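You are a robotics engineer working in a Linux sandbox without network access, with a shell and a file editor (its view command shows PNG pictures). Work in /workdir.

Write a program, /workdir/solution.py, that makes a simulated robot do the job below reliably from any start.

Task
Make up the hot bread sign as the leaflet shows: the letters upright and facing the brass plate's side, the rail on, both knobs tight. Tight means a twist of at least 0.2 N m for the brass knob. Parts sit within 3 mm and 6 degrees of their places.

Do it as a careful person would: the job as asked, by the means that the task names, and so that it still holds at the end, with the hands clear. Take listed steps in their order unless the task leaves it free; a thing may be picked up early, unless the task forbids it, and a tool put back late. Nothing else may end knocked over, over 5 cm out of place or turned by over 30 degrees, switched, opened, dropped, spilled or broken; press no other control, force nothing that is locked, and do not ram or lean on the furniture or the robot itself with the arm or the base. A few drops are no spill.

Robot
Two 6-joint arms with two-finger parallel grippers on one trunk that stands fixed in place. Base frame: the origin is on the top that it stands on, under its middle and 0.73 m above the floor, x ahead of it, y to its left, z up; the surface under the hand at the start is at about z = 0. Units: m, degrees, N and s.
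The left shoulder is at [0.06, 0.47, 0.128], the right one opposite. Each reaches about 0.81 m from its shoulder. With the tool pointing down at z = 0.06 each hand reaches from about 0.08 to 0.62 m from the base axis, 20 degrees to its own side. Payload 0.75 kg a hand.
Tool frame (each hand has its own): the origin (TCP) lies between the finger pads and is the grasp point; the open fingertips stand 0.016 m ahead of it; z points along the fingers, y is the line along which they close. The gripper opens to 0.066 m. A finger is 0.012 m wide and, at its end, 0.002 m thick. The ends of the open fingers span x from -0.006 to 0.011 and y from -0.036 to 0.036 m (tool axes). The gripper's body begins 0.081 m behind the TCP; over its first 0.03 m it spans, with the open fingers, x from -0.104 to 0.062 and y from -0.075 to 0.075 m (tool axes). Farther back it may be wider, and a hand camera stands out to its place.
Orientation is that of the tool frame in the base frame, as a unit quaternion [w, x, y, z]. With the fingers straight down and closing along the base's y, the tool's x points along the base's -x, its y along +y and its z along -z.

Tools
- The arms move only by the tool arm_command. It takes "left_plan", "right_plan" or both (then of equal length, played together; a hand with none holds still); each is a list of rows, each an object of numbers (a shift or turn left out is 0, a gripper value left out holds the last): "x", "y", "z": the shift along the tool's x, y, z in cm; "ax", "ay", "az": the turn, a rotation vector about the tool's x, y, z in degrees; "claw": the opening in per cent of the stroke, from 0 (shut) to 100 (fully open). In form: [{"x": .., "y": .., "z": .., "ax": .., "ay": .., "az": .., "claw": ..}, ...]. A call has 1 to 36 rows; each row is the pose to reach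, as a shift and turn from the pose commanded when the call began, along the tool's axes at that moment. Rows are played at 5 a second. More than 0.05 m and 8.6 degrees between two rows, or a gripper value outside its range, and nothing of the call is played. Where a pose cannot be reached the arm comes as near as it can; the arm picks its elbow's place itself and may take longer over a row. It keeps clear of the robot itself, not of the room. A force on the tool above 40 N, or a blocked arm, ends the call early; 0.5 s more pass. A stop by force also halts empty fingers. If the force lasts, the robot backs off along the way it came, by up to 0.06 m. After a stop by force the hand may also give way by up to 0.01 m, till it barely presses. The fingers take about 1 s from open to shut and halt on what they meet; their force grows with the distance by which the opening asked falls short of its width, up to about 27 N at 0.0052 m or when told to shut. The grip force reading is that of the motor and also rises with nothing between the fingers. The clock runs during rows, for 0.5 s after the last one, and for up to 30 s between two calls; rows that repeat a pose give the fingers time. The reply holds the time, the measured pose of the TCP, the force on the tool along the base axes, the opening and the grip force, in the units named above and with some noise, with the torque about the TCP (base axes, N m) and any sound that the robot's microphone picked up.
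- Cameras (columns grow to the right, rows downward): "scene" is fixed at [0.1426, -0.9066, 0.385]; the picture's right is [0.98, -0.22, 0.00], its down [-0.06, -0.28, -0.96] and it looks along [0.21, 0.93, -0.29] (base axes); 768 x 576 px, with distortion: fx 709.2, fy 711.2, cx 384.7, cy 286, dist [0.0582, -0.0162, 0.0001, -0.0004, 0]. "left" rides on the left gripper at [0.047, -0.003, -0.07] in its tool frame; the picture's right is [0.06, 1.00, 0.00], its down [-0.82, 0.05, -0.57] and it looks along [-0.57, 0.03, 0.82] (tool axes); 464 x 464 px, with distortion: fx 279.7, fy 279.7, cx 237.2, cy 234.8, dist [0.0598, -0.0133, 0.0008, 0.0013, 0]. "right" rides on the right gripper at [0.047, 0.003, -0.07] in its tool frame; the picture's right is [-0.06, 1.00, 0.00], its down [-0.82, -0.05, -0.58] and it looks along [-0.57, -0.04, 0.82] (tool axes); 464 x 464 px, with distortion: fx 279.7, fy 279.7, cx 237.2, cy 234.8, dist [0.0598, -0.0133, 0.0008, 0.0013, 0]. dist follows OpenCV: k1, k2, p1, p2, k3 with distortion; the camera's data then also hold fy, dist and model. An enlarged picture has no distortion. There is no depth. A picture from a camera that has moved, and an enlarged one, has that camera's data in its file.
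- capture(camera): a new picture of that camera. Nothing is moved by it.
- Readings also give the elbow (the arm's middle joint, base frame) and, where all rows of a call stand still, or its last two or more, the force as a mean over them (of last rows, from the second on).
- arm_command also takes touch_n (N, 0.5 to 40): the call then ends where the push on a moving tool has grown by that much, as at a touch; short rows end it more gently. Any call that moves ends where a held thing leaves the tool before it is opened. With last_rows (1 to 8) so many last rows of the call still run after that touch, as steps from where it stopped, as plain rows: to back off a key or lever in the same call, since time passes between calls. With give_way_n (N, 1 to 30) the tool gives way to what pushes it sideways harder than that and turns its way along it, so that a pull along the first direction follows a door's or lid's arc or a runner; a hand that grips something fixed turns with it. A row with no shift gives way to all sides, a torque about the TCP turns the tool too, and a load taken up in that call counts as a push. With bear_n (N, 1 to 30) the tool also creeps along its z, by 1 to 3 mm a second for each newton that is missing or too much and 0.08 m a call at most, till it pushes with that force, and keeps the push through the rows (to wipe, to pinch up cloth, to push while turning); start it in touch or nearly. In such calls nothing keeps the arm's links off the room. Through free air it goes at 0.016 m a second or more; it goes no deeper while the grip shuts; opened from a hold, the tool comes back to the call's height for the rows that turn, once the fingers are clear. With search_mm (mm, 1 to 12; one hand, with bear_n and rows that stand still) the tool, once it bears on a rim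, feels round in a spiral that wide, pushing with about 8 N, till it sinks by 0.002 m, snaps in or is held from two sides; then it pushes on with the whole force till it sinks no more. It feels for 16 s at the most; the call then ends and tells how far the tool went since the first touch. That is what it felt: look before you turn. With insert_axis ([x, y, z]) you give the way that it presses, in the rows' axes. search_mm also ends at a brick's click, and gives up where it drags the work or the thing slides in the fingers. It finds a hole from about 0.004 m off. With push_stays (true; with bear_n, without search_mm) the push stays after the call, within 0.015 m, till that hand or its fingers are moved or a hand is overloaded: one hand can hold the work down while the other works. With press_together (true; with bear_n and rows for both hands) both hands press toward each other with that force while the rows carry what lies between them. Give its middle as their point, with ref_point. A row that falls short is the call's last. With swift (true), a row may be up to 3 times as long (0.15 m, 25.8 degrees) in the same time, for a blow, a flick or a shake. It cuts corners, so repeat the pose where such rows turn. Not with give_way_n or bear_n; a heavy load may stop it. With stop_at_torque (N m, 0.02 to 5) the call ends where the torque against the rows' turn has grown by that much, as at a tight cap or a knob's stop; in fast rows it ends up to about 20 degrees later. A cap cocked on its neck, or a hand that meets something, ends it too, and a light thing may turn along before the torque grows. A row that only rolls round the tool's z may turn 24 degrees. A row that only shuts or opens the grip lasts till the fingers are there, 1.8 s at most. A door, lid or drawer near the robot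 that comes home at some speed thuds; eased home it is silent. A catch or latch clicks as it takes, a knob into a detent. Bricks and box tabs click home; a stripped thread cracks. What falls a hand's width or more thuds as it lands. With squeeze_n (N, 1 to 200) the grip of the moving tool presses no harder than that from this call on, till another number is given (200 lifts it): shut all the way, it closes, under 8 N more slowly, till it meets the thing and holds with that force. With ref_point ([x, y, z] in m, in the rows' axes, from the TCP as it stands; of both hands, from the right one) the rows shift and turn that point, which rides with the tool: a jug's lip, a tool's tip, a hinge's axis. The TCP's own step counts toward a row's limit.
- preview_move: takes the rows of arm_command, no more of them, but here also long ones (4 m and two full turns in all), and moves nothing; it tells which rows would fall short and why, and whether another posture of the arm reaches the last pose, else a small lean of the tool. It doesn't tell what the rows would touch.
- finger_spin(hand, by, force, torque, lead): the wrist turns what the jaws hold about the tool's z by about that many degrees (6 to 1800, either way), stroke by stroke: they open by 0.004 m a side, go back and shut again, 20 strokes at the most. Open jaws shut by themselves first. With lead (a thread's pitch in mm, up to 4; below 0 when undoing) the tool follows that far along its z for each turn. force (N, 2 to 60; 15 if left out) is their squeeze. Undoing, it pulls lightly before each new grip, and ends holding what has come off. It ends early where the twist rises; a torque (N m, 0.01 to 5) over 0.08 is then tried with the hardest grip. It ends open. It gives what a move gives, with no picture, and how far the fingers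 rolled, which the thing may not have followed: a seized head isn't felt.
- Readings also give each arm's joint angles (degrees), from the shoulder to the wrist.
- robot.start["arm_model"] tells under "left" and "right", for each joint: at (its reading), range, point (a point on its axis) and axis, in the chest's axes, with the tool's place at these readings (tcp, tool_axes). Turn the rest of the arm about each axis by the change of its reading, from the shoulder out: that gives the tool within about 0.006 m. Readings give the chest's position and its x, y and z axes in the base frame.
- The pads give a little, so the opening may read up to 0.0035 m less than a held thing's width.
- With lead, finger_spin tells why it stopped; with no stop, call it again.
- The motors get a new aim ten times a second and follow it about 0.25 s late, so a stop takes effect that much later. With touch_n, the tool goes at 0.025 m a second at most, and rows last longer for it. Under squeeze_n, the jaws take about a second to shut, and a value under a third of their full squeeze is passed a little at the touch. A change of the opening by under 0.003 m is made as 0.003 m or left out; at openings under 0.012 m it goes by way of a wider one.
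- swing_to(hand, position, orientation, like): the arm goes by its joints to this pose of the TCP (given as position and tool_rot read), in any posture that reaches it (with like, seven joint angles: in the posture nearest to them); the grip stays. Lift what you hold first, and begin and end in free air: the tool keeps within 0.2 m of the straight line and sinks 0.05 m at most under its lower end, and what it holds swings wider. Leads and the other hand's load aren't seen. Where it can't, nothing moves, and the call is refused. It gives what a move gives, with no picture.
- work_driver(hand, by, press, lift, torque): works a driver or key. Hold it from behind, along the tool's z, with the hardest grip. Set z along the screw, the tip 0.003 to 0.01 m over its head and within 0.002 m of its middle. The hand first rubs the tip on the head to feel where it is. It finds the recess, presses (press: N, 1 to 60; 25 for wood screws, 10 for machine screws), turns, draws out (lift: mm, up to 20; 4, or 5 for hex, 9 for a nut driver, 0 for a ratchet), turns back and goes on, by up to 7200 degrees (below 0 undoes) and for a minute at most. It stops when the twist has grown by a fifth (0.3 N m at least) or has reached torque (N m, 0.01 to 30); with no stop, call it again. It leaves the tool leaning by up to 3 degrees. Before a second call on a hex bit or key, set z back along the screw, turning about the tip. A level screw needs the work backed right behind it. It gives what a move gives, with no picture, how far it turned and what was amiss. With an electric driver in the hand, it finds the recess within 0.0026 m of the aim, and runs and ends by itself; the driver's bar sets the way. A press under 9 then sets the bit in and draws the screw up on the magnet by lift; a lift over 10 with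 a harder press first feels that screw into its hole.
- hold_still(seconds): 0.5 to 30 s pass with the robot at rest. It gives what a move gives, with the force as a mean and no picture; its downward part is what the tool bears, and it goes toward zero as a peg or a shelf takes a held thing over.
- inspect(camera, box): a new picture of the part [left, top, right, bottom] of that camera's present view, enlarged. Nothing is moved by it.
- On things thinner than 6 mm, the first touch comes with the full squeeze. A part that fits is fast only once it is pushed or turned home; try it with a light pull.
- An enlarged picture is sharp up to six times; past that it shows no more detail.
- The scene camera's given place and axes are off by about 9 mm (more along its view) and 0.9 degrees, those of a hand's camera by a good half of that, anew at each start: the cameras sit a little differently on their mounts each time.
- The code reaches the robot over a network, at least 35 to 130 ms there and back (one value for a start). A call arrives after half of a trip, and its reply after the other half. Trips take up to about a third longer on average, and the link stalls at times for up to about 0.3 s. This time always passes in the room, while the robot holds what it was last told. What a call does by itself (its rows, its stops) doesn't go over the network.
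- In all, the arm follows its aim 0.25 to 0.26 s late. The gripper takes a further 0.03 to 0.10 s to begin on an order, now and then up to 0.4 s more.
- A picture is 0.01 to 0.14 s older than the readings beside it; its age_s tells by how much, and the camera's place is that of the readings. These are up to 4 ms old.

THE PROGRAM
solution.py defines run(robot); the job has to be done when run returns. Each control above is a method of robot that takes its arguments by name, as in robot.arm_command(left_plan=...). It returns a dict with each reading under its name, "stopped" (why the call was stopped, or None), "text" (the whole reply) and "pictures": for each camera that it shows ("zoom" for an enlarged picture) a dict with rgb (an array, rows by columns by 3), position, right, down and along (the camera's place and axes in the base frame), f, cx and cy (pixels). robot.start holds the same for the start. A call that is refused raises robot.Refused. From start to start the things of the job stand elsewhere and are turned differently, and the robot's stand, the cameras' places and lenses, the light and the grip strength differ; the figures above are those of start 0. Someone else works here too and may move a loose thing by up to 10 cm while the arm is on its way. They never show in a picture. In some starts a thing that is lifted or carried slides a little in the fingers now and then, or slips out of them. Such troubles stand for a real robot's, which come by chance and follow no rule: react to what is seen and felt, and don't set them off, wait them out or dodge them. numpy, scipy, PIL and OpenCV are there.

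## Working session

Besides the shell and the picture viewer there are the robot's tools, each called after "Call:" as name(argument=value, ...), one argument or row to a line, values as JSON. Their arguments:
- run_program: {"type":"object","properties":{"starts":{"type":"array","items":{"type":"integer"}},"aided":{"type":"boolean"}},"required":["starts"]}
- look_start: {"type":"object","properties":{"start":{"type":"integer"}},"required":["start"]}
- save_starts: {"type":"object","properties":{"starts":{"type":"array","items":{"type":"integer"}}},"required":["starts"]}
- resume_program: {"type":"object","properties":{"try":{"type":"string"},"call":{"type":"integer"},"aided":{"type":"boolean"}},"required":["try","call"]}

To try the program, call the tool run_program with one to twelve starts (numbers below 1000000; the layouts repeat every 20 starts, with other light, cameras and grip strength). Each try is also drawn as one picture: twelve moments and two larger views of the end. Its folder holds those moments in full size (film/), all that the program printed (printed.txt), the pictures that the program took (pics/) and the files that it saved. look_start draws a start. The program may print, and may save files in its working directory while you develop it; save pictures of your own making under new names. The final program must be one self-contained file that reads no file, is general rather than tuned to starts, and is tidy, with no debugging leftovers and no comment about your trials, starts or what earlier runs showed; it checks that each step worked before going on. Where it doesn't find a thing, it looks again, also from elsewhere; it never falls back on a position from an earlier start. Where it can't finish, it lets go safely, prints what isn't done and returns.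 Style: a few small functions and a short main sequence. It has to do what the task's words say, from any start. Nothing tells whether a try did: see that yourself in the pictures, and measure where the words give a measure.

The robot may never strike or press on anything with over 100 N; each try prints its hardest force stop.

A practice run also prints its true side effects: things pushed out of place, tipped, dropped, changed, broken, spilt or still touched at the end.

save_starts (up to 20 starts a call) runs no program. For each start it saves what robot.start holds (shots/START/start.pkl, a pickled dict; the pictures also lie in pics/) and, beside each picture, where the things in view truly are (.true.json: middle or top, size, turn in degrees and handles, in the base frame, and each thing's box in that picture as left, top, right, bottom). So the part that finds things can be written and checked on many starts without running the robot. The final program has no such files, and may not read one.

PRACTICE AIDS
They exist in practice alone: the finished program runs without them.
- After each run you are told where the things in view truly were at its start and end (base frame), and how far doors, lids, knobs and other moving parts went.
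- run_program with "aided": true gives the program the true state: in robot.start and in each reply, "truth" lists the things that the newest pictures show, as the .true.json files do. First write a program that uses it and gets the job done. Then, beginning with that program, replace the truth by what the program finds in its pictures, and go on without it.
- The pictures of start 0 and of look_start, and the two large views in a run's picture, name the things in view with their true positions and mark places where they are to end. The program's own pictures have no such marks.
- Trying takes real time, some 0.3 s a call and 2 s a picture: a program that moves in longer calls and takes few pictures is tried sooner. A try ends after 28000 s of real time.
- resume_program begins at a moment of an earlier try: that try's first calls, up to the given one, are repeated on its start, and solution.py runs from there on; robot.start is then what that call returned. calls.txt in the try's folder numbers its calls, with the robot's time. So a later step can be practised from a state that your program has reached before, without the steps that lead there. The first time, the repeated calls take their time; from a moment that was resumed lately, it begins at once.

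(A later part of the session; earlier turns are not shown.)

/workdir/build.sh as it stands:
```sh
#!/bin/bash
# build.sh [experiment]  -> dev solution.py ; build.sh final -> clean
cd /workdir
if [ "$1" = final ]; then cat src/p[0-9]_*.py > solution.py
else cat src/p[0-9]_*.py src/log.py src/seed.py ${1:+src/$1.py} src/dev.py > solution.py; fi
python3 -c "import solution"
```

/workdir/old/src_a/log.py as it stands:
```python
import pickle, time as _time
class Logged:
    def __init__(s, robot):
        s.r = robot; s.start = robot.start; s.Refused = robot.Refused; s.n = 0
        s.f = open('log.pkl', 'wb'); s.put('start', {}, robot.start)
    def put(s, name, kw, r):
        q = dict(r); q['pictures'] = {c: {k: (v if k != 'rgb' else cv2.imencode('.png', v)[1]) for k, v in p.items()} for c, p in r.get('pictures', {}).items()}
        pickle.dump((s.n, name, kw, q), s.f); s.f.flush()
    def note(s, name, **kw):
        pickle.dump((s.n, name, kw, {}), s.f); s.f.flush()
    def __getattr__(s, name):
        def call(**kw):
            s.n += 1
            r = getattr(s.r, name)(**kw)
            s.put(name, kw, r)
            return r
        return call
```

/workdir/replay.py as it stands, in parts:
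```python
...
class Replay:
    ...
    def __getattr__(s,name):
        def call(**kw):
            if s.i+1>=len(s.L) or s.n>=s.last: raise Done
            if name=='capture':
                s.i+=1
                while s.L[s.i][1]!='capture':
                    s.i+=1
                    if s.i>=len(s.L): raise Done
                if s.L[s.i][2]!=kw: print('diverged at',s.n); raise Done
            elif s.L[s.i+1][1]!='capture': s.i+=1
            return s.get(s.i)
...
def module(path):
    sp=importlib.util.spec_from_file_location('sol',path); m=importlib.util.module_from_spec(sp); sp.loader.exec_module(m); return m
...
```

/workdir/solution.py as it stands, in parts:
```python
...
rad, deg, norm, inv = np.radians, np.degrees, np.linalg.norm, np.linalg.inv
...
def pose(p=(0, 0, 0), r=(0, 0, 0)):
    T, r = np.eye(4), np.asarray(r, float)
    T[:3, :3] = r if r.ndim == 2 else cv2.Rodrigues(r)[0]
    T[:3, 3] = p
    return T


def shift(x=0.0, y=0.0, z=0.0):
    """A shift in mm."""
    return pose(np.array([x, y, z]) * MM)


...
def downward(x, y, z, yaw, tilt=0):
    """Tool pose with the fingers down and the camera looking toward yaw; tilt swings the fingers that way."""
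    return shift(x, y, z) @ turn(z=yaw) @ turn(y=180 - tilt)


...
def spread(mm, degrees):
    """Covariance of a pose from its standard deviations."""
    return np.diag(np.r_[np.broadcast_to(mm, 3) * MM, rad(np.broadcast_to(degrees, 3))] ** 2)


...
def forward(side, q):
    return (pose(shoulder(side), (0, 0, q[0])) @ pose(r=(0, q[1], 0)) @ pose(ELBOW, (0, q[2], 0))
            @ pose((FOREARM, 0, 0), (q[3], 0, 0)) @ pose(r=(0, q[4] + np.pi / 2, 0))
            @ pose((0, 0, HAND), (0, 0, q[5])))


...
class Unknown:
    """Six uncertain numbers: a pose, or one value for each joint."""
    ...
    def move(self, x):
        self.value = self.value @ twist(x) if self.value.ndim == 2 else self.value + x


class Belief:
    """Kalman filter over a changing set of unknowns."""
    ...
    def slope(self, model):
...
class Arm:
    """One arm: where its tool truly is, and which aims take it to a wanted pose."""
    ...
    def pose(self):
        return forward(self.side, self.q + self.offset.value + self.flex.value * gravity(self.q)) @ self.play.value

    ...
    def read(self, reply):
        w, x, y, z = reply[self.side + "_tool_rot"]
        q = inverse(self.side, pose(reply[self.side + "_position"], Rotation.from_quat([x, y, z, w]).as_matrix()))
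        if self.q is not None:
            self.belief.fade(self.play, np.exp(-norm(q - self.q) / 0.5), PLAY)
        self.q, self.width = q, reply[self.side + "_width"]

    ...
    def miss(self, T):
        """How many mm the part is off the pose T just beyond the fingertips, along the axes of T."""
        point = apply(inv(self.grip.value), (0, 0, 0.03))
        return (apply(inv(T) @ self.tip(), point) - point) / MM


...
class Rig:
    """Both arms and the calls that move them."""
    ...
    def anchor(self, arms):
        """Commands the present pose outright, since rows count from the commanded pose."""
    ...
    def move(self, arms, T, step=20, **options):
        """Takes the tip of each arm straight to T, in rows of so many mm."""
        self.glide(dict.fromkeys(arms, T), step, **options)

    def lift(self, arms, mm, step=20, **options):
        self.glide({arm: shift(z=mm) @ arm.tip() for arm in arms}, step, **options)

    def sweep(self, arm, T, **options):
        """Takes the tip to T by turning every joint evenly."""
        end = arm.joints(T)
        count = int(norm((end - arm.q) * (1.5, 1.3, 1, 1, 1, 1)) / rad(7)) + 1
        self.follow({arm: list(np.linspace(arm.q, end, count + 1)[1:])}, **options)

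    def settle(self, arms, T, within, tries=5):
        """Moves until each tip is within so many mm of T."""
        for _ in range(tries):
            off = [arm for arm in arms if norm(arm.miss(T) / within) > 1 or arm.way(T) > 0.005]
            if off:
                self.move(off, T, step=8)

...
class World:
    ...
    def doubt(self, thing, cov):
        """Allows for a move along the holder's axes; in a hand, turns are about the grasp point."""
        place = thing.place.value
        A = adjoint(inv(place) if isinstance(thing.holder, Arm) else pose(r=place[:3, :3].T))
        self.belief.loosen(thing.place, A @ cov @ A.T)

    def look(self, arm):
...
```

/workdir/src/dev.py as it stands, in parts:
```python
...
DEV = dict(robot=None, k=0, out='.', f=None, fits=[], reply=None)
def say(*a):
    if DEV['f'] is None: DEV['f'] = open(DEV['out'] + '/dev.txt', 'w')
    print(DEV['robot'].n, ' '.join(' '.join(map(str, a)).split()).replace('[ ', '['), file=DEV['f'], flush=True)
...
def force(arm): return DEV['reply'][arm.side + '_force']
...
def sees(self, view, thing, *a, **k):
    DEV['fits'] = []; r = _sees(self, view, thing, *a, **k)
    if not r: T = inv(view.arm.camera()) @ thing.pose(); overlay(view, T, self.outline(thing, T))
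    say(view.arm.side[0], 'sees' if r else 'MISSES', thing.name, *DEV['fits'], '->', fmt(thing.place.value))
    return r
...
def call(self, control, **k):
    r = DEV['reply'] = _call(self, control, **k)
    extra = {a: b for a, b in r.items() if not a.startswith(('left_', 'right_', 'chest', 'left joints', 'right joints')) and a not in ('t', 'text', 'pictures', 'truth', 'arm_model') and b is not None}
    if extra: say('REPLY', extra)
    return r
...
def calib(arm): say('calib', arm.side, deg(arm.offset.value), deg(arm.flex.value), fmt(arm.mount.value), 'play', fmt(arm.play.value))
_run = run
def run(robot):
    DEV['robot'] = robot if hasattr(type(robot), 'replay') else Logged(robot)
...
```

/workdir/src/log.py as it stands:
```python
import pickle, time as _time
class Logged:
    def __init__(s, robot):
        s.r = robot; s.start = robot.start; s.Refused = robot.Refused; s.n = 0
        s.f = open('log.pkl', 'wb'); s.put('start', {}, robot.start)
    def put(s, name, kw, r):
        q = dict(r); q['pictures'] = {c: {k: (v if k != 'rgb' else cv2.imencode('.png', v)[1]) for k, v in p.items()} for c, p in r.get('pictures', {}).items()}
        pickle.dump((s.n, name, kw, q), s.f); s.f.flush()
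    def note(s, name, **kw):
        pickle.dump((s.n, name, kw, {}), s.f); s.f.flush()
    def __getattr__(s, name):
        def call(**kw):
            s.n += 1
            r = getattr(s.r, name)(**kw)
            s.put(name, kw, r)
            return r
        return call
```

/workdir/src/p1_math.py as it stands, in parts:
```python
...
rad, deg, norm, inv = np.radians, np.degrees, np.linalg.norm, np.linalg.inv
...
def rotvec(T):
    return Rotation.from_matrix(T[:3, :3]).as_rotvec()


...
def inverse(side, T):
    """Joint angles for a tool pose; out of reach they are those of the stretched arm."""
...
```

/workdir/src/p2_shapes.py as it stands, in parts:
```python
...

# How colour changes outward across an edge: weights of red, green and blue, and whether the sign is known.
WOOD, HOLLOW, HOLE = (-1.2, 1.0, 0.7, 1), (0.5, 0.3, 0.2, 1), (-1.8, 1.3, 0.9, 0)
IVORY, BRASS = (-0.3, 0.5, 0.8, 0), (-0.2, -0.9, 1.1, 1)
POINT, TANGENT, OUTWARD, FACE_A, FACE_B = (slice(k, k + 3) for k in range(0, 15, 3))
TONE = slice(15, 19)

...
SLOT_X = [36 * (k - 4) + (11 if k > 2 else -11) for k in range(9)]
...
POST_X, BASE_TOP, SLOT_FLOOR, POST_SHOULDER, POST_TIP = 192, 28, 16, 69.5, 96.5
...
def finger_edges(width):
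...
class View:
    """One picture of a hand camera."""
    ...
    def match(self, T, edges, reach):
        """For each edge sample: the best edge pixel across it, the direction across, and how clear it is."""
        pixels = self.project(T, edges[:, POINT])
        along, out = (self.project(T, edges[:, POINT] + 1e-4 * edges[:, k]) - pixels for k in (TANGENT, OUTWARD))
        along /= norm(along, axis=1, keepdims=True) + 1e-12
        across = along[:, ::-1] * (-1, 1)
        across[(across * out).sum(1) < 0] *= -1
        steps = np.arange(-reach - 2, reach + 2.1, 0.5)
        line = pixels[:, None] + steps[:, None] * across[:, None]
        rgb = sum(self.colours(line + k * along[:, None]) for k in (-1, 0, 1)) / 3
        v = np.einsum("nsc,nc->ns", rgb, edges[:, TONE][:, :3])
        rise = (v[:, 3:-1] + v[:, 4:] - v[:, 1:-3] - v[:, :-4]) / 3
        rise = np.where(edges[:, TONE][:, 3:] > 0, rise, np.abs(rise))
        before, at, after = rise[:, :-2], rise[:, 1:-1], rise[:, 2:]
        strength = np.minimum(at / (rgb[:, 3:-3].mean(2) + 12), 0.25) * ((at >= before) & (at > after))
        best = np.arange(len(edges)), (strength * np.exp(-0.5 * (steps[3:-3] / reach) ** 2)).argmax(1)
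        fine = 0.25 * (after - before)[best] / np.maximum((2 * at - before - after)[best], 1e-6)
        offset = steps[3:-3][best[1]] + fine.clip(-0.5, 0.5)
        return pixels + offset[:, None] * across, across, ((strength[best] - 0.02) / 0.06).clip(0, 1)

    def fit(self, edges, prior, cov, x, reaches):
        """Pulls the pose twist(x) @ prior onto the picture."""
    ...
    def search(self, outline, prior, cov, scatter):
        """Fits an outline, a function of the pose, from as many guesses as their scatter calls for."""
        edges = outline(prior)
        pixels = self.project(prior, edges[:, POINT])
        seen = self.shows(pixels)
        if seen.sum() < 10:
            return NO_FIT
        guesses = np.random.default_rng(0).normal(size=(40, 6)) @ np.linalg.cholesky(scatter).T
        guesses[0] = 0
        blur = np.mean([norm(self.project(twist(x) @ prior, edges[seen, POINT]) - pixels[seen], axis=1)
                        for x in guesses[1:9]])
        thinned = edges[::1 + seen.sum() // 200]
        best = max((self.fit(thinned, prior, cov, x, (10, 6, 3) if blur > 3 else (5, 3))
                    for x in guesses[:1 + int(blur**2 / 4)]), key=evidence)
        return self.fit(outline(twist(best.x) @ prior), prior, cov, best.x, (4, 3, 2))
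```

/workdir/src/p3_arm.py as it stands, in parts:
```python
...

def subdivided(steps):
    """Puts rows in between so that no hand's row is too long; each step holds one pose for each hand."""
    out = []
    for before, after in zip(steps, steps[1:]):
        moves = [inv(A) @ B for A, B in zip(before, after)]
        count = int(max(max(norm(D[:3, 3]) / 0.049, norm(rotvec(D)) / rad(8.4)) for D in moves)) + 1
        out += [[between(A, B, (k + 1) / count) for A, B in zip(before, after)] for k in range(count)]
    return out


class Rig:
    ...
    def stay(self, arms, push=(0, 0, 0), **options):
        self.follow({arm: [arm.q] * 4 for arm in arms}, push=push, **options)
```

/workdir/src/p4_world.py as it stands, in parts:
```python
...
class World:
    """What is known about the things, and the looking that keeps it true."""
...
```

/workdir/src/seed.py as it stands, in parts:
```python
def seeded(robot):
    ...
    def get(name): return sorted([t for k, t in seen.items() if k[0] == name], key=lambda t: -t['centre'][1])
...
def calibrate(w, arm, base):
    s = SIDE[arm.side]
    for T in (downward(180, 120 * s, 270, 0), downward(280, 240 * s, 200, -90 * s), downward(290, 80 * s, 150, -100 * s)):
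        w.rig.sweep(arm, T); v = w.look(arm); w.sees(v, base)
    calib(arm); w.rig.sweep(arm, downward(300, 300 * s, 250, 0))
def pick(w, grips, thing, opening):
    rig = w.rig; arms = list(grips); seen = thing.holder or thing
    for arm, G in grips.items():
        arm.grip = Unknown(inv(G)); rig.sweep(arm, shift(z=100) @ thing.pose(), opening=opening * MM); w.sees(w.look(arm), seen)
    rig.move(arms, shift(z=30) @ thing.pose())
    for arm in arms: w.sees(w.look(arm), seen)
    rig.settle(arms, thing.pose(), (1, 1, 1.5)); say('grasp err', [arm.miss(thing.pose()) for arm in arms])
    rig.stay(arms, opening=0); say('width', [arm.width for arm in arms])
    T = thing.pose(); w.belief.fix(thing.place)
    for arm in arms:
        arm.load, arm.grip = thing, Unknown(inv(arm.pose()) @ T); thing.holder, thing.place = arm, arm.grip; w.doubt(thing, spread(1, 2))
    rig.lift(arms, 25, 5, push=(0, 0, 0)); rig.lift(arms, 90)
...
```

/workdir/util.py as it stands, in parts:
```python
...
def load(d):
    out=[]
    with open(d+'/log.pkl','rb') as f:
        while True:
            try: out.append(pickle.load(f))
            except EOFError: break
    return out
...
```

View /workdir/pics/m.png

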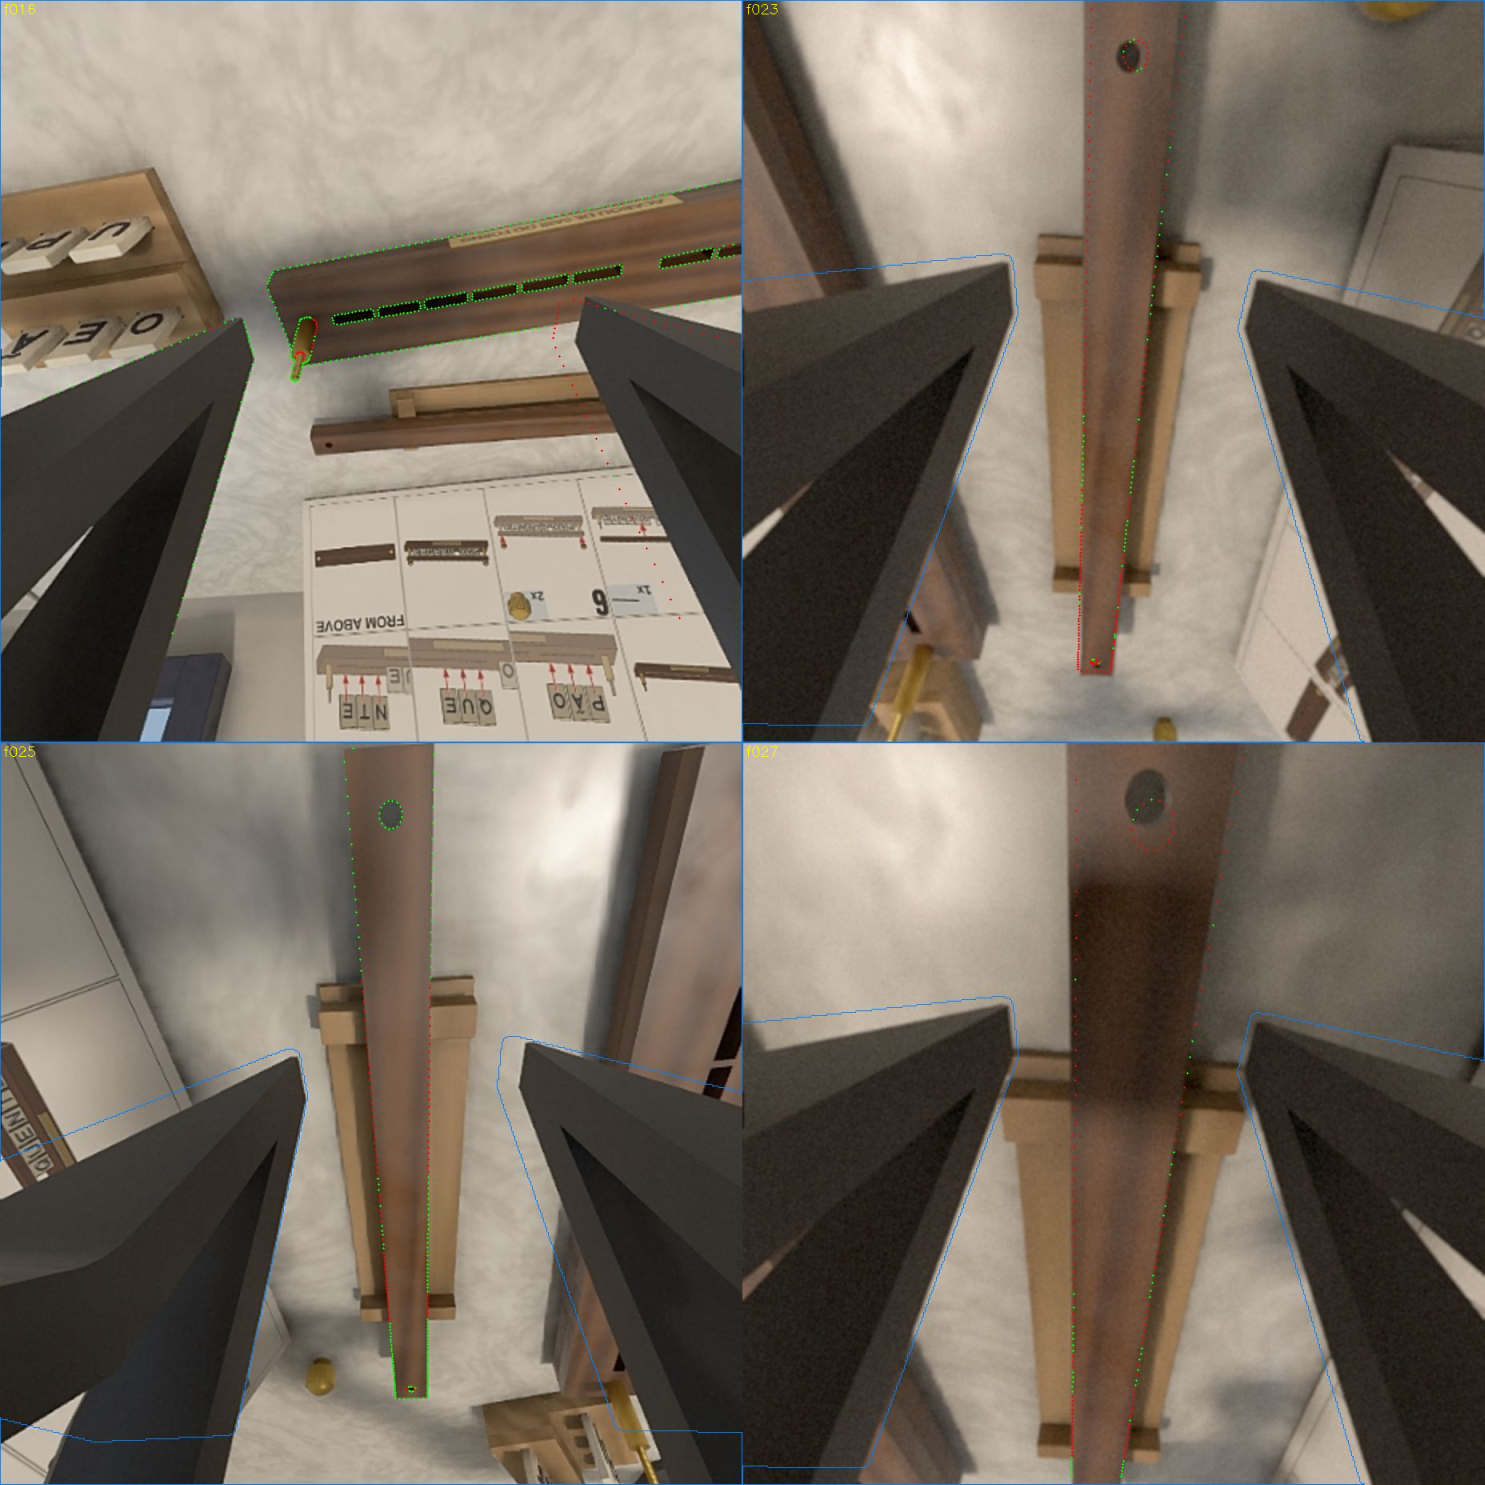

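```bash
cd /workdir && python3 - <<'E'
s=open('src/p2_shapes.py').read()
i=s.index('# How colour changes'); j=s.index('POINT, TANGENT')
s=s[:i]+'''# Two ways in which the colour may change outward across an edge, each as weights of red, green and blue.
WOOD, HOLE = (-0.2, 0.6, 0.6, -2.0, 1.5, 0.7), (-1.8, 1.3, 0.9, 1.0, -0.3, -1.0)
IVORY, BRASS = (-0.3, 0.5, 0.8, 0.3, -0.5, -0.8), (-0.2, -0.9, 1.1) * 2
DARK = (0.5, 0.3, 0.2) * 2
'''+s[j:]
s=s.replace('HOLLOW','DARK').replace('slice(15, 19)','slice(15, 21)')
s=s.replace('''        v = np.einsum("nsc,nc->ns", rgb, edges[:, TONE][:, :3])
        rise = (v[:, 3:-1] + v[:, 4:] - v[:, 1:-3] - v[:, :-4]) / 3
        rise = np.where(edges[:, TONE][:, 3:] > 0, rise, np.abs(rise))
''','''        v = rgb @ edges[:, TONE].reshape(-1, 2, 3).transpose(0, 2, 1)
        rise = (v[:, 3:-1] + v[:, 4:] - v[:, 1:-3] - v[:, :-4]).max(2) / 3
''')
s=s.replace('''        best = max((self.fit(thinned, prior, cov, x, (10, 6, 3) if blur > 3 else (5, 3))
                    for x in guesses[:1 + int(blur**2 / 4)]), key=evidence)
''','''        best = max((self.fit(thinned, prior, cov, x, (10, 6, 3) if blur > 3 else (5, 3))
                    for x in guesses[:1 + int(blur**2 / 4)]), key=evidence)
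        for reach in (32, 20, 12) if blur > 6 else ():
            best = max(best, self.fit(thinned, prior, cov, best.x, (reach, reach, 10, 6, 3)), key=evidence)
''')
open('src/p2_shapes.py','w').write(s)
s=open('src/dev.py').read()
s=s.replace("_run = run\n",'''_follow = Rig.follow
def follow(self, *a, **k):
    try: _follow(self, *a, **k)
    except Trouble as e:
        if not (hasattr(type(DEV['robot']), 'replay') and str(e).endswith('None')): raise
Rig.follow = follow
_run = run
''')
open('src/dev.py','w').write(s)
s=open('replay.py').read()
s=s.replace("elif s.L[s.i+1][1]!='capture': s.i+=1","elif s.L[s.i+1][1]==name: s.i+=1\n            else: return s.get(max(i for i in range(s.i+1) if 'left_width' in s.L[i][3]))")
s=s.replace("if name=='capture':","if name in('capture','inspect'):").replace("while s.L[s.i][1]!='capture':","while s.L[s.i][1]!=name:").replace("if s.L[s.i][2]!=kw:","if s.L[s.i][2]['camera']!=kw['camera']:")
open('replay.py','w').write(s)
s=open('src/seed.py').read()
s=s.replace("arm.load, arm.grip = thing, Unknown(inv(arm.pose()) @ T); thing.holder, thing.place = arm, arm.grip; w.doubt(thing, spread(1, 2))",
"arm.load, arm.grip = thing, Unknown(pose((inv(arm.pose()) @ T @ grips[arm])[:3, 3] * (1, 0, 1)) @ inv(grips[arm])); thing.holder, thing.place = arm, arm.grip; w.doubt(thing, spread((1, .6, 1), (1, 1.5, .7)))")
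open('src/seed.py','w').write(s)
E
cat > src/e8.py <<'E'
def run(robot):
    w, base, racks, tiles = seeded(robot); rig = w.rig
    arm = rig.arms[0]; A = [arm]; calibrate(w, arm, base)
    tile = tiles[racks[0], 4]; pick(w, {arm: downward(0, 0, 50, 0) @ shift(x=-3)}, tile, 26)
    T = lambda: base.pose() @ shift(SLOT_X[2], 0, BASE_TOP)
    rig.sweep(arm, T() @ shift(z=100))
    def see():
        rig.move(A, T() @ shift(0, 0, 5)); w.doubt(tile, spread((.3, .2, .5), (1, 1, .3))); w.doubt(base, spread((.5, .5, 0), (0, 0, .2)))
        v = w.look(arm); w.sees(v, base); w.sees(v, tile)
    for off in [(0, y) for y in (3, 2, 1.5, 1, .5, 0, -.5, -1, -1.5, -2)] + [(x, 0) for x in (2.5, 1.5, 1, -1, -1.5, -2.5)]:
        see(); rig.settle(A, T() @ shift(*off, 2), (.5, .4, 1.5), 3)
        rig.move(A, T() @ shift(*off, -4.5), 1.5, push=(0, 0, 0)); say('PROBE', off, arm.miss(T()), force(arm)); rig.lift(A, 7, 4, push=(0, 0, 0))
    for off in ((1.2, 1.2), (-1.2, 1.2), (0, -1.5), (2, 0), (-2, -2)):
        see(); rig.settle(A, T() @ shift(*off, 1.5), (.7, .7, 1.5), 3); say('FROM', arm.miss(T()))
        r = rig.call(robot.arm_command, left_plan=[{}] * 3, bear_n=6, search_mm=4); say('SEARCH', r['t'], arm.miss(T()), force(arm))
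        rig.anchor(A); rig.lift(A, 3 - arm.miss(T())[2], 4, push=(0, 0, 0))
    see()
E
./build.sh e8; cat > t_fingers.py <<'E'
import pickle,numpy as np
from replay import *
m=module('solution.py'); out=[]
for s in range(20):
    r=pickle.load(open(f'shots/{s}/start.pkl','rb'))
    for side in ('left','right'):
        b=m.Belief(); a=m.Arm(side,b); a.read(r); v=m.View(r['pictures'][side]); lens=m.inv(m.forward(side,a.q))@v.reading
        model=lambda:m.inv(lens@a.mount.value); J=b.slope(model); c=J@b.cov@J.T
        out.append(v.search(lambda T:m.finger_edges(a.width),model(),c,c).share)
print(np.sort(out))
E
python3 t_fingers.py
```

```text
[0.8  0.87 0.89 0.89 0.91 0.95 0.95 0.96 0.96 0.96 0.97 0.97 0.97 0.98 0.98 0.98 0.98 0.98 0.98 0.98 0.99 0.99 0.99 0.99 0.99 0.99 0.99 0.99 0.99 0.99 0.99 0.99 0.99 0.99 0.99 1.   1.   1.   1.
 1.  ]
```

Call:
run_program(
  starts=[0],
  aided=true,
)

```text
start 0: the program ran to its end; ended at 220 s after 160 calls; force stops 0; side effects: hs n is still touched; picture: runs/013_start0/film.png
truly, at the start (base frame, m): sign base middle [0.291, 0.0, 0.048], turned -84.0 degrees; letter e tile middle [0.231, 0.373, 0.035], turned -67.0 degrees; letter q tile middle [0.249, 0.33, 0.035], turned -67.0 degrees; letter t tile middle [0.286, 0.396, 0.055], turned -67.0 degrees; letter n tile middle [0.304, 0.354, 0.055], turned -67.0 degrees; letter u tile middle [0.227, -0.301, 0.035], turned -85.0 degrees; letter p tile middle [0.231, -0.347, 0.035], turned -85.0 degrees; letter o tile middle [0.287, -0.296, 0.055], turned -85.0 degrees; letter e tile middle [0.29, -0.342, 0.055], turned -85.0 degrees; accented letter a tile middle [0.294, -0.388, 0.055], turned -85.0 degrees; sign rail middle [0.438,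 -0.003, 0.026], turned -89.0 degrees; brass knob middle [0.512, 0.215, 0.013], turned -165.0 degrees; brass knob middle [0.52, -0.387, 0.013], turned -123.0 degrees; letter r tile middle [0.234, -0.393, 0.035], turned -85.0 degrees; letter block middle [0.261, -0.345, 0.018], turned -85.0 degrees; letter f tile middle [0.322, 0.312, 0.055], turned -67.0 degrees
truly, at the end (base frame, m): sign base middle [0.291, 0.0, 0.048], turned -84.0 degrees; letter e tile middle [0.231, 0.373, 0.035], turned -67.0 degrees; letter q tile middle [0.249, 0.33, 0.035], turned -67.0 degrees; letter t tile middle [0.286, 0.396, 0.055], turned -67.0 degrees; letter n tile middle [0.283, 0.083, 0.065], turned -84.0 degrees; letter u tile middle [0.227, -0.301, 0.035], turned -85.0 degrees; letter p tile middle [0.231, -0.347, 0.035], turned -85.0 degrees; letter o tile middle [0.287, -0.296, 0.055], turned -85.0 degrees; letter e tile middle [0.29, -0.342, 0.055], turned -85.0 degrees; accented letter a tile middle [0.294, -0.388, 0.055], turned -85.0 degrees; sign rail middle [0.438, -0.003, 0.026], turned -89.0 degrees; brass knob middle [0.512, 0.215, 0.013], turned -165.0 degrees; brass knob middle [0.52, -0.387, 0.013], turned -123.0 degrees; rail rest middle [0.438, -0.003, 0.009], turned -89.0 degrees; letter a tile middle [0.267, 0.288, 0.035], turned -67.0 degrees; letter f tile middle [0.322, 0.312, 0.055], turned -67.0 degrees
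```

```bash
cd /workdir && f=runs/013_start0/dev.txt; grep -E "PROBE|FROM|SEARCH|REPLY|END|rack" $f | cut -c1-200; grep "tile4" $f | sed 's/ d\[.*->/ ->/; s/l sees tile4//' | tr '\n' ';'
cat > src/e9.py <<'E'
def run(robot):
    w = World(robot); rig = w.rig; arm = rig.arms[1]; A = [arm]
    def roll(to, step, **k):
        n = int(abs(to - deg(arm.q[5])) / step) + 1
        rig.follow({arm: list(np.linspace(arm.q, np.r_[arm.q[:5], rad(to)], n + 1))}, **k)
    def tq(): return round(float(np.array(DEV['reply']['right_wrist_torque']) @ forward('right', arm.q)[:3, 2]), 3)
    def log(n):
        r = DEV['reply']; say(n, r['t'], deg(arm.q[5]).round(1), 'lag', deg(inverse('right', arm.aim)[5] - arm.q[5]).round(2), tq(), r['right_position'], force(arm), arm.width, [(t['centre'], t['yaw']) for t in r['truth'] if t['name'] == 'sign base' or t['name'] == 'brass knob' and t['centre'][1] < 0])
    log('start')
    for k in range(11):
        rig.stay(A, opening=0.038); roll(-150, 22, push=(0, 0, 0)); rig.stay(A, opening=0)
        try: roll(150, 8, push=(0, 0, -7), stop_at_torque=0.1); log('stroke')
        except Trouble: log('stop'); break
    for k in range(14):
        roll(deg(arm.q[5]) + (1.2 if k < 4 else 2 if k < 9 else 3), 0.5, push=(0, 0, 0)); log('tight')
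    rig.stay(A, opening=0.038); log('open')
E
python3 - <<'E'
s=open('/workdir/src/p3_arm.py').read()
s=s.replace('''def subdivided(steps):''','''def row_length(D):
    """A move as a multiple of the longest row allowed."""
    only_rolls = np.allclose(D[:3, 2:], np.eye(4)[:3, 2:], atol=1e-9)
    return max(norm(D[:3, 3]) / 0.049, norm(rotvec(D)) / rad(23 if only_rolls else 8.4))


def subdivided(steps):''').replace('''        moves = [inv(A) @ B for A, B in zip(before, after)]
        count = int(max(max(norm(D[:3, 3]) / 0.049, norm(rotvec(D)) / rad(8.4)) for D in moves)) + 1
''','''        count = int(max(row_length(inv(A) @ B) for A, B in zip(before, after))) + 1
''')
open('/workdir/src/p3_arm.py','w').write(s)
E
./build.sh e9
```

```text
16 l sees rack 0.80/334 0.80/334 d[0.4 -2.4 1.6] [0.3 -0.1 0.6] -> [273.5 340.7 0. ] [0. -0. -66.3]
18 l sees rack 0.86/254 d[0.4 0.7 0.3] [0.1 -0.1 0.1] -> [273.8 340.7 0. ] [0. -0. -66.2]
28 PROBE (0, 3) [1.53 3.4 -0.36] [3.9, -8.6, 16.6]
35 PROBE (0, 2) [0.06 0.61 -4.69] [1.4, -3.3, 6.2]
42 PROBE (0, 1.5) [-0.09 0.25 -1.49] [1.0, -4.8, 11.7]
48 PROBE (0, 1) [-0.31 0.26 -4.34] [1.9, -3.1, 6.0]
53 PROBE (0, 0.5) [-0.55 0.02 -5.22] [1.6, -2.9, 5.8]
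60 PROBE (0, 0) [-0.39 -0.07 -5.49] [1.3, -2.9, 6.4]
66 PROBE (0, -0.5) [-0.7 -0.43 -4.96] [2.9, -1.8, 6.3]
71 PROBE (0, -1) [-0.18 -0.09 -4.53] [2.7, -2.8, 6.6]
78 PROBE (0, -1.5) [-0.06 -0.4 -4.65] [1.1, -3.1, 6.2]
85 PROBE (0, -2) [0.84 -1.13 -0.44] [1.6, -2.7, 10.1]
90 PROBE (2.5, 0) [3.36 0.15 -0.14] [0.1, 0.7, 8.5]
97 PROBE (1.5, 0) [2. 0.45 -0.34] [5.2, -9.5, 16.7]
104 PROBE (1, 0) [0.96 0.44 -0.78] [0.6, -2.9, 9.4]
109 PROBE (-1, 0) [-0.69 -0.07 -3.93] [3.1, -1.9, 6.6]
116 PROBE (-1.5, 0) [-0.63 0.01 -3.98] [2.3, -4.2, 6.0]
121 PROBE (-2.5, 0) [-1.35 0.73 -0.8 ] [6.0, -11.9, 17.3]
125 FROM [0.57 1.3 1.71]
126 REPLY {'stopped': 'stopped in row 3 (left hand): it sank and bears again, or is held from two sides; the commanded pose is now the measured one', 'the left tool went since the first touch': [-0.00
126 SEARCH 137.6 [1.09 0.15 -12.74] [3.9, -6.3, 5.2]
132 FROM [-0.84 1.34 1.11]
133 REPLY {'stopped': 'stopped in row 3 (left hand): it sank and bears again, or is held from two sides; the commanded pose is now the measured one', 'the left tool went since the first touch': [-0.00
133 SEARCH 152.4 [0.15 -0.27 -12.19] [6.7, -12.3, 6.6]
140 FROM [-0.42 -2.36 1.35]
141 REPLY {'the left tool went since the first touch': [0.0078, -0.0055, -0.001]}
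141 SEARCH 176.1 [9.87 6.78 -1.15] [-9.2, 15.1, 9.3]
148 FROM [1.67 1.15 1.71]
149 REPLY {'the left tool went since the first touch': [-0.0013, 0.0026, -0.0016]}
149 SEARCH 199.7 [4.14 2.31 -2.19] [-0.4, -6.2, 12.1]
155 FROM [-1.87 -2.08 2.03]
156 REPLY {'the left tool went since the first touch': [0.01, -0.0023, -0.0001]}
156 SEARCH 216.7 [8.58 10.93 -1.54] [-6.3, 16.6, 8.7]
160 END real 218 cpu 4
25  0.93/71 -> [2.6 0.9 49.1] [-179.6 0.6 -179.7];31  0.91/71 -> [2.7 0.8 48.9] [-179.7 0.6 -179.5];38  0.95/71 -> [2.7 0.8 49. ] [-179.6 0.8 -179.4];45  0.94/71 -> [2.7 0.8 48.8] [-179.7 0.8 -179.3];51  0.95/72 -> [2.6 0.9 48.9] [-179.5 0.8 -179.2];56  0.94/72 -> [2.6 0.9 48.7] [-179.5 0.9 -179.1];63  0.91/72 -> [2.5 0.8 48.8] [-179.5 1. -179. ];69  0.94/72 -> [2.2 1. 48.8] [-179.4 1.4 -179. ];74  0.95/72 -> [2.1 0.9 48.8] [-179.4 1.5 -178.9];81  0.95/71 -> [2.1 0.9 48.5] [-179.4 1.5 -178.8];88  0.94/71 -> [1.9 1. 48.6] [-179.3 1.7 -178.8];93  0.98/71 -> [1.8 0.9 48.5] [-179.3 1.9 -178.7];100  0.97/72 -> [1.1 0.8 48.5] [-179.5 3. -178.6];107  0.94/72 -> [1. 0.8 48.4] [-179.4 3.3 -178.6];112  0.94/72 -> [0.7 1. 48.4] [-179.3 3.5 -178.7];119  0.94/72 -> [0.7 0.9 48.3] [-179.3 3.6 -178.6];124  0.93/72 -> [1.9 0.9 48.3] [-179.3 2.2 -178.6];130  0.89/61 -> [3. 0.7 47.8] [-179.6 0.8 -178.5];137  0.90/61 -> [3.1 0.6 47.8] [-179.7 0.8 -178.6];145  0.86/61 -> [3.6 0.5 47.3] [-179.9 0. -178.8];153  0.86/58 -> [3.2 -0.2 46.9] [179.3 0.8 -178.5];160  0.89/59 -> [4.3 0.4 46.9] [180. -0.7 -178.9];
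```

Call:
resume_program(
  try="012_start0",
  call=223,
  aided=true,
)

```text
start 0: the program ran to its end; ended at 404 s after 57 calls; force stops 0; side effects: none; picture: runs/014_start0/film.png
truly, at the start (base frame, m): sign base middle [0.291, 0.0, 0.048], turned -84.0 degrees; letter e tile middle [0.231, 0.373, 0.035], turned -67.0 degrees; letter q tile middle [0.249, 0.33, 0.035], turned -67.0 degrees; letter t tile middle [0.286, 0.396, 0.055], turned -67.0 degrees; letter n tile middle [0.304, 0.354, 0.055], turned -67.0 degrees; letter u tile middle [0.227, -0.301, 0.035], turned -85.0 degrees; letter p tile middle [0.231, -0.347, 0.035], turned -85.0 degrees; letter o tile middle [0.287, -0.296, 0.055], turned -85.0 degrees; letter e tile middle [0.29, -0.342, 0.055], turned -85.0 degrees; accented letter a tile middle [0.294, -0.388, 0.055], turned -85.0 degrees; sign rail middle [0.438, -0.003, 0.026], turned -89.0 degrees; brass knob middle [0.512, 0.215, 0.013], turned -165.0 degrees; brass knob middle [0.52, -0.387, 0.013], turned -123.0 degrees; letter r tile middle [0.234, -0.393, 0.035], turned -85.0 degrees; letter block middle [0.261, -0.345, 0.018], turned -85.0 degrees; letter f tile middle [0.322, 0.312, 0.055], turned -67.0 degrees
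truly, at the end (base frame, m): sign base middle [0.3, 0.004, 0.048], turned -85.0 degrees; letter e tile middle [0.231, 0.373, 0.035], turned -67.0 degrees; letter q tile middle [0.249, 0.33, 0.035], turned -67.0 degrees; letter t tile middle [0.286, 0.396, 0.055], turned -67.0 degrees; letter n tile middle [0.304, 0.354, 0.055], turned -67.0 degrees; letter u tile middle [0.227, -0.301, 0.035], turned -85.0 degrees; letter p tile middle [0.231, -0.347, 0.035], turned -85.0 degrees; letter o tile middle [0.287, -0.296, 0.055], turned -85.0 degrees; letter e tile middle [0.29, -0.342, 0.055], turned -85.0 degrees; accented letter a tile middle [0.294, -0.388, 0.055], turned -85.0 degrees; sign rail middle [0.301, 0.004, 0.078], turned -85.0 degrees; brass knob middle [0.49, 0.16, 0.013], turned -166.0 degrees; brass knob middle [0.317, -0.187, 0.098], turned -174.0 degrees; letter a tile middle [0.267, 0.288, 0.035], turned -67.0 degrees; letter f tile middle [0.322, 0.312, 0.055], turned -67.0 degrees; letter block middle [0.261, -0.345, 0.018], turned -85.0 degrees
```

```bash
cd /workdir && ls && cat runs/014_start0/dev.txt | head -80 && cat build.sh && wc -l src/*.py
```

```text
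build.sh
crop.py
geo.py
mont.py
old
pics
replay.py
runs
shots
solution.py
src
start0
t_fingers.py
util.py
2 start 243.5 -10.4 lag -0.0 -0.06 [0.3081, -0.199, 0.1179] [-4.4, -3.4, -5.3] 0.0244 [([0.297, -0.003, 0.048], -86.0), ([0.31, -0.194, 0.104], -164.0)]
7 stroke 259.6 149.5 lag 0.7 -0.129 [0.3079, -0.1978, 0.118] [7.2, 8.1, 12.5] 0.0249 [([0.296, -0.003, 0.048], -86.0), ([0.309, -0.194, 0.104], -101.0)]
12 stroke 276.9 149.6 lag 0.6 -0.036 [0.3068, -0.1983, 0.1173] [1.7, 2.2, 5.9] 0.0249 [([0.296, -0.003, 0.048], -86.0), ([0.308, -0.194, 0.103], -37.0)]
17 stroke 296.1 149.7 lag 0.48 -0.052 [0.3061, -0.1981, 0.117] [0.0, -0.8, 2.9] 0.0244 [([0.295, -0.003, 0.048], -86.0), ([0.307, -0.195, 0.102], 28.0)]
22 stroke 311.7 149.8 lag 0.38 -0.037 [0.3035, -0.1988, 0.1166] [-0.1, 1.1, 9.2] 0.0244 [([0.294, -0.003, 0.048], -87.0), ([0.305, -0.195, 0.101], 90.0)]
27 stroke 327.4 149.6 lag 0.63 -0.078 [0.3032, -0.1981, 0.1161] [0.5, -0.1, 4.5] 0.0244 [([0.294, -0.003, 0.048], -87.0), ([0.304, -0.195, 0.1], 150.0)]
32 stroke 344.2 149.6 lag 0.59 -0.038 [0.3039, -0.1976, 0.116] [1.6, 1.9, -0.2] 0.0244 [([0.294, -0.003, 0.048], -87.0), ([0.305, -0.195, 0.1], -149.0)]
37 stroke 363.3 149.6 lag 0.61 -0.044 [0.3041, -0.198, 0.1157] [0.2, 0.4, -0.1] 0.0244 [([0.294, -0.003, 0.048], -87.0), ([0.305, -0.195, 0.099], -89.0)]
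41 REPLY {'stopped': 'stopped in row 22 (right hand): the held thing left the tool; the commanded pose is now the measured one', 'stopped in row 22 (right hand)': 'the held thing left the tool; the commanded pose is now the measured one'}
42 TROUBLE the arm fell short: stopped in row 22 (right hand): the held thing left the tool; the commanded pose is now the measured one
42 stop 376.4 14.3 lag 0.08 0.017 [0.3018, -0.2004, 0.1166] [-6.6, -6.9, -6.0] 0.0 [([0.3, 0.004, 0.048], -85.0), ([0.317, -0.187, 0.098], -174.0)]
43 tight 377.9 15.2 lag 0.52 -0.099 [0.3017, -0.2006, 0.1167] [-3.2, -2.2, -4.4] 0.0 [([0.3, 0.004, 0.048], -85.0), ([0.317, -0.187, 0.098], -174.0)]
44 tight 379.3 16.2 lag 0.38 -0.042 [0.3011, -0.1999, 0.1168] [-1.3, 0.4, -1.6] 0.0 [([0.3, 0.004, 0.048], -85.0), ([0.317, -0.187, 0.098], -174.0)]
45 tight 380.7 17.6 lag -0.03 -0.029 [0.3009, -0.2, 0.1168] [1.3, 1.3, -0.8] 0.0 [([0.3, 0.004, 0.048], -85.0), ([0.317, -0.187, 0.098], -174.0)]
46 tight 382.1 19.1 lag -0.0 -0.044 [0.3006, -0.2004, 0.1168] [2.2, 2.0, -0.1] 0.0 [([0.3, 0.004, 0.048], -85.0), ([0.317, -0.187, 0.098], -174.0)]
47 tight 384.0 21.2 lag 0.05 -0.037 [0.3007, -0.2003, 0.1171] [5.2, 3.8, 0.8] 0.0 [([0.3, 0.004, 0.048], -85.0), ([0.317, -0.187, 0.098], -174.0)]
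48 tight 385.8 23.1 lag 0.38 -0.028 [0.3001, -0.2003, 0.1169] [1.8, 1.2, -1.0] 0.0 [([0.3, 0.004, 0.048], -85.0), ([0.317, -0.187, 0.098], -174.0)]
49 tight 387.6 25.1 lag 0.22 -0.068 [0.2997, -0.1997, 0.1172] [-0.9, 1.0, -1.7] 0.0 [([0.3, 0.004, 0.048], -85.0), ([0.317, -0.187, 0.098], -174.0)]
50 tight 389.4 26.8 lag 0.53 -0.069 [0.2992, -0.2002, 0.1172] [0.1, 0.6, -1.7] 0.0 [([0.3, 0.004, 0.048], -85.0), ([0.317, -0.187, 0.098], -174.0)]
51 tight 391.2 28.8 lag 0.14 -0.025 [0.2987, -0.2007, 0.1169] [-5.4, -6.9, -5.5] 0.0 [([0.3, 0.004, 0.048], -85.0), ([0.317, -0.187, 0.098], -174.0)]
52 tight 393.5 32.1 lag -0.07 -0.08 [0.2983, -0.201, 0.117] [-6.6, -6.4, -5.6] 0.0 [([0.3, 0.004, 0.048], -85.0), ([0.317, -0.187, 0.098], -174.0)]
53 tight 395.7 34.9 lag 0.47 -0.04 [0.2978, -0.2007, 0.1172] [-0.3, 0.7, -2.3] 0.0 [([0.3, 0.004, 0.048], -85.0), ([0.317, -0.187, 0.098], -174.0)]
54 tight 397.9 37.7 lag 0.44 -0.029 [0.2975, -0.2004, 0.1172] [-0.1, -1.3, -2.1] 0.0 [([0.3, 0.004, 0.048], -85.0), ([0.317, -0.187, 0.098], -174.0)]
55 tight 400.1 41.0 lag -0.1 -0.03 [0.2973, -0.2006, 0.1172] [-2.8, -1.6, -2.7] 0.0 [([0.3, 0.004, 0.048], -85.0), ([0.317, -0.187, 0.098], -174.0)]
56 tight 402.4 44.2 lag 0.05 -0.011 [0.297, -0.2014, 0.1171] [-3.5, -5.7, -4.9] 0.0 [([0.3, 0.004, 0.048], -85.0), ([0.317, -0.187, 0.098], -174.0)]
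57 open 403.8 44.0 lag 0.11 -0.021 [0.2967, -0.2017, 0.1171] [-4.1, -3.6, -5.6] 0.038 [([0.3, 0.004, 0.048], -85.0), ([0.317, -0.187, 0.098], -174.0)]
57 END real 163 cpu 0
#!/bin/bash
# build.sh [experiment]  -> dev solution.py ; build.sh final -> clean
cd /workdir
if [ "$1" = final ]; then cat src/p[0-9]_*.py > solution.py
else cat src/p[0-9]_*.py src/log.py src/seed.py ${1:+src/$1.py} src/dev.py > solution.py; fi
python3 -c "import solution"
   58 src/dev.py
   37 src/e1.py
   39 src/e2.py
   48 src/e3.py
   20 src/e4.py
    7 src/e5.py
   46 src/e6.py
   36 src/e7.py
   17 src/e8.py
   16 src/e9.py
   76 src/kin.py
   17 src/log.py
   15 src/mv0.py
  179 src/p1_math.py
  215 src/p2_shapes.py
  171 src/p3_arm.py
   98 src/p4_world.py
   40 src/seed.py
  109 src/vis0.py
 1244 total
```

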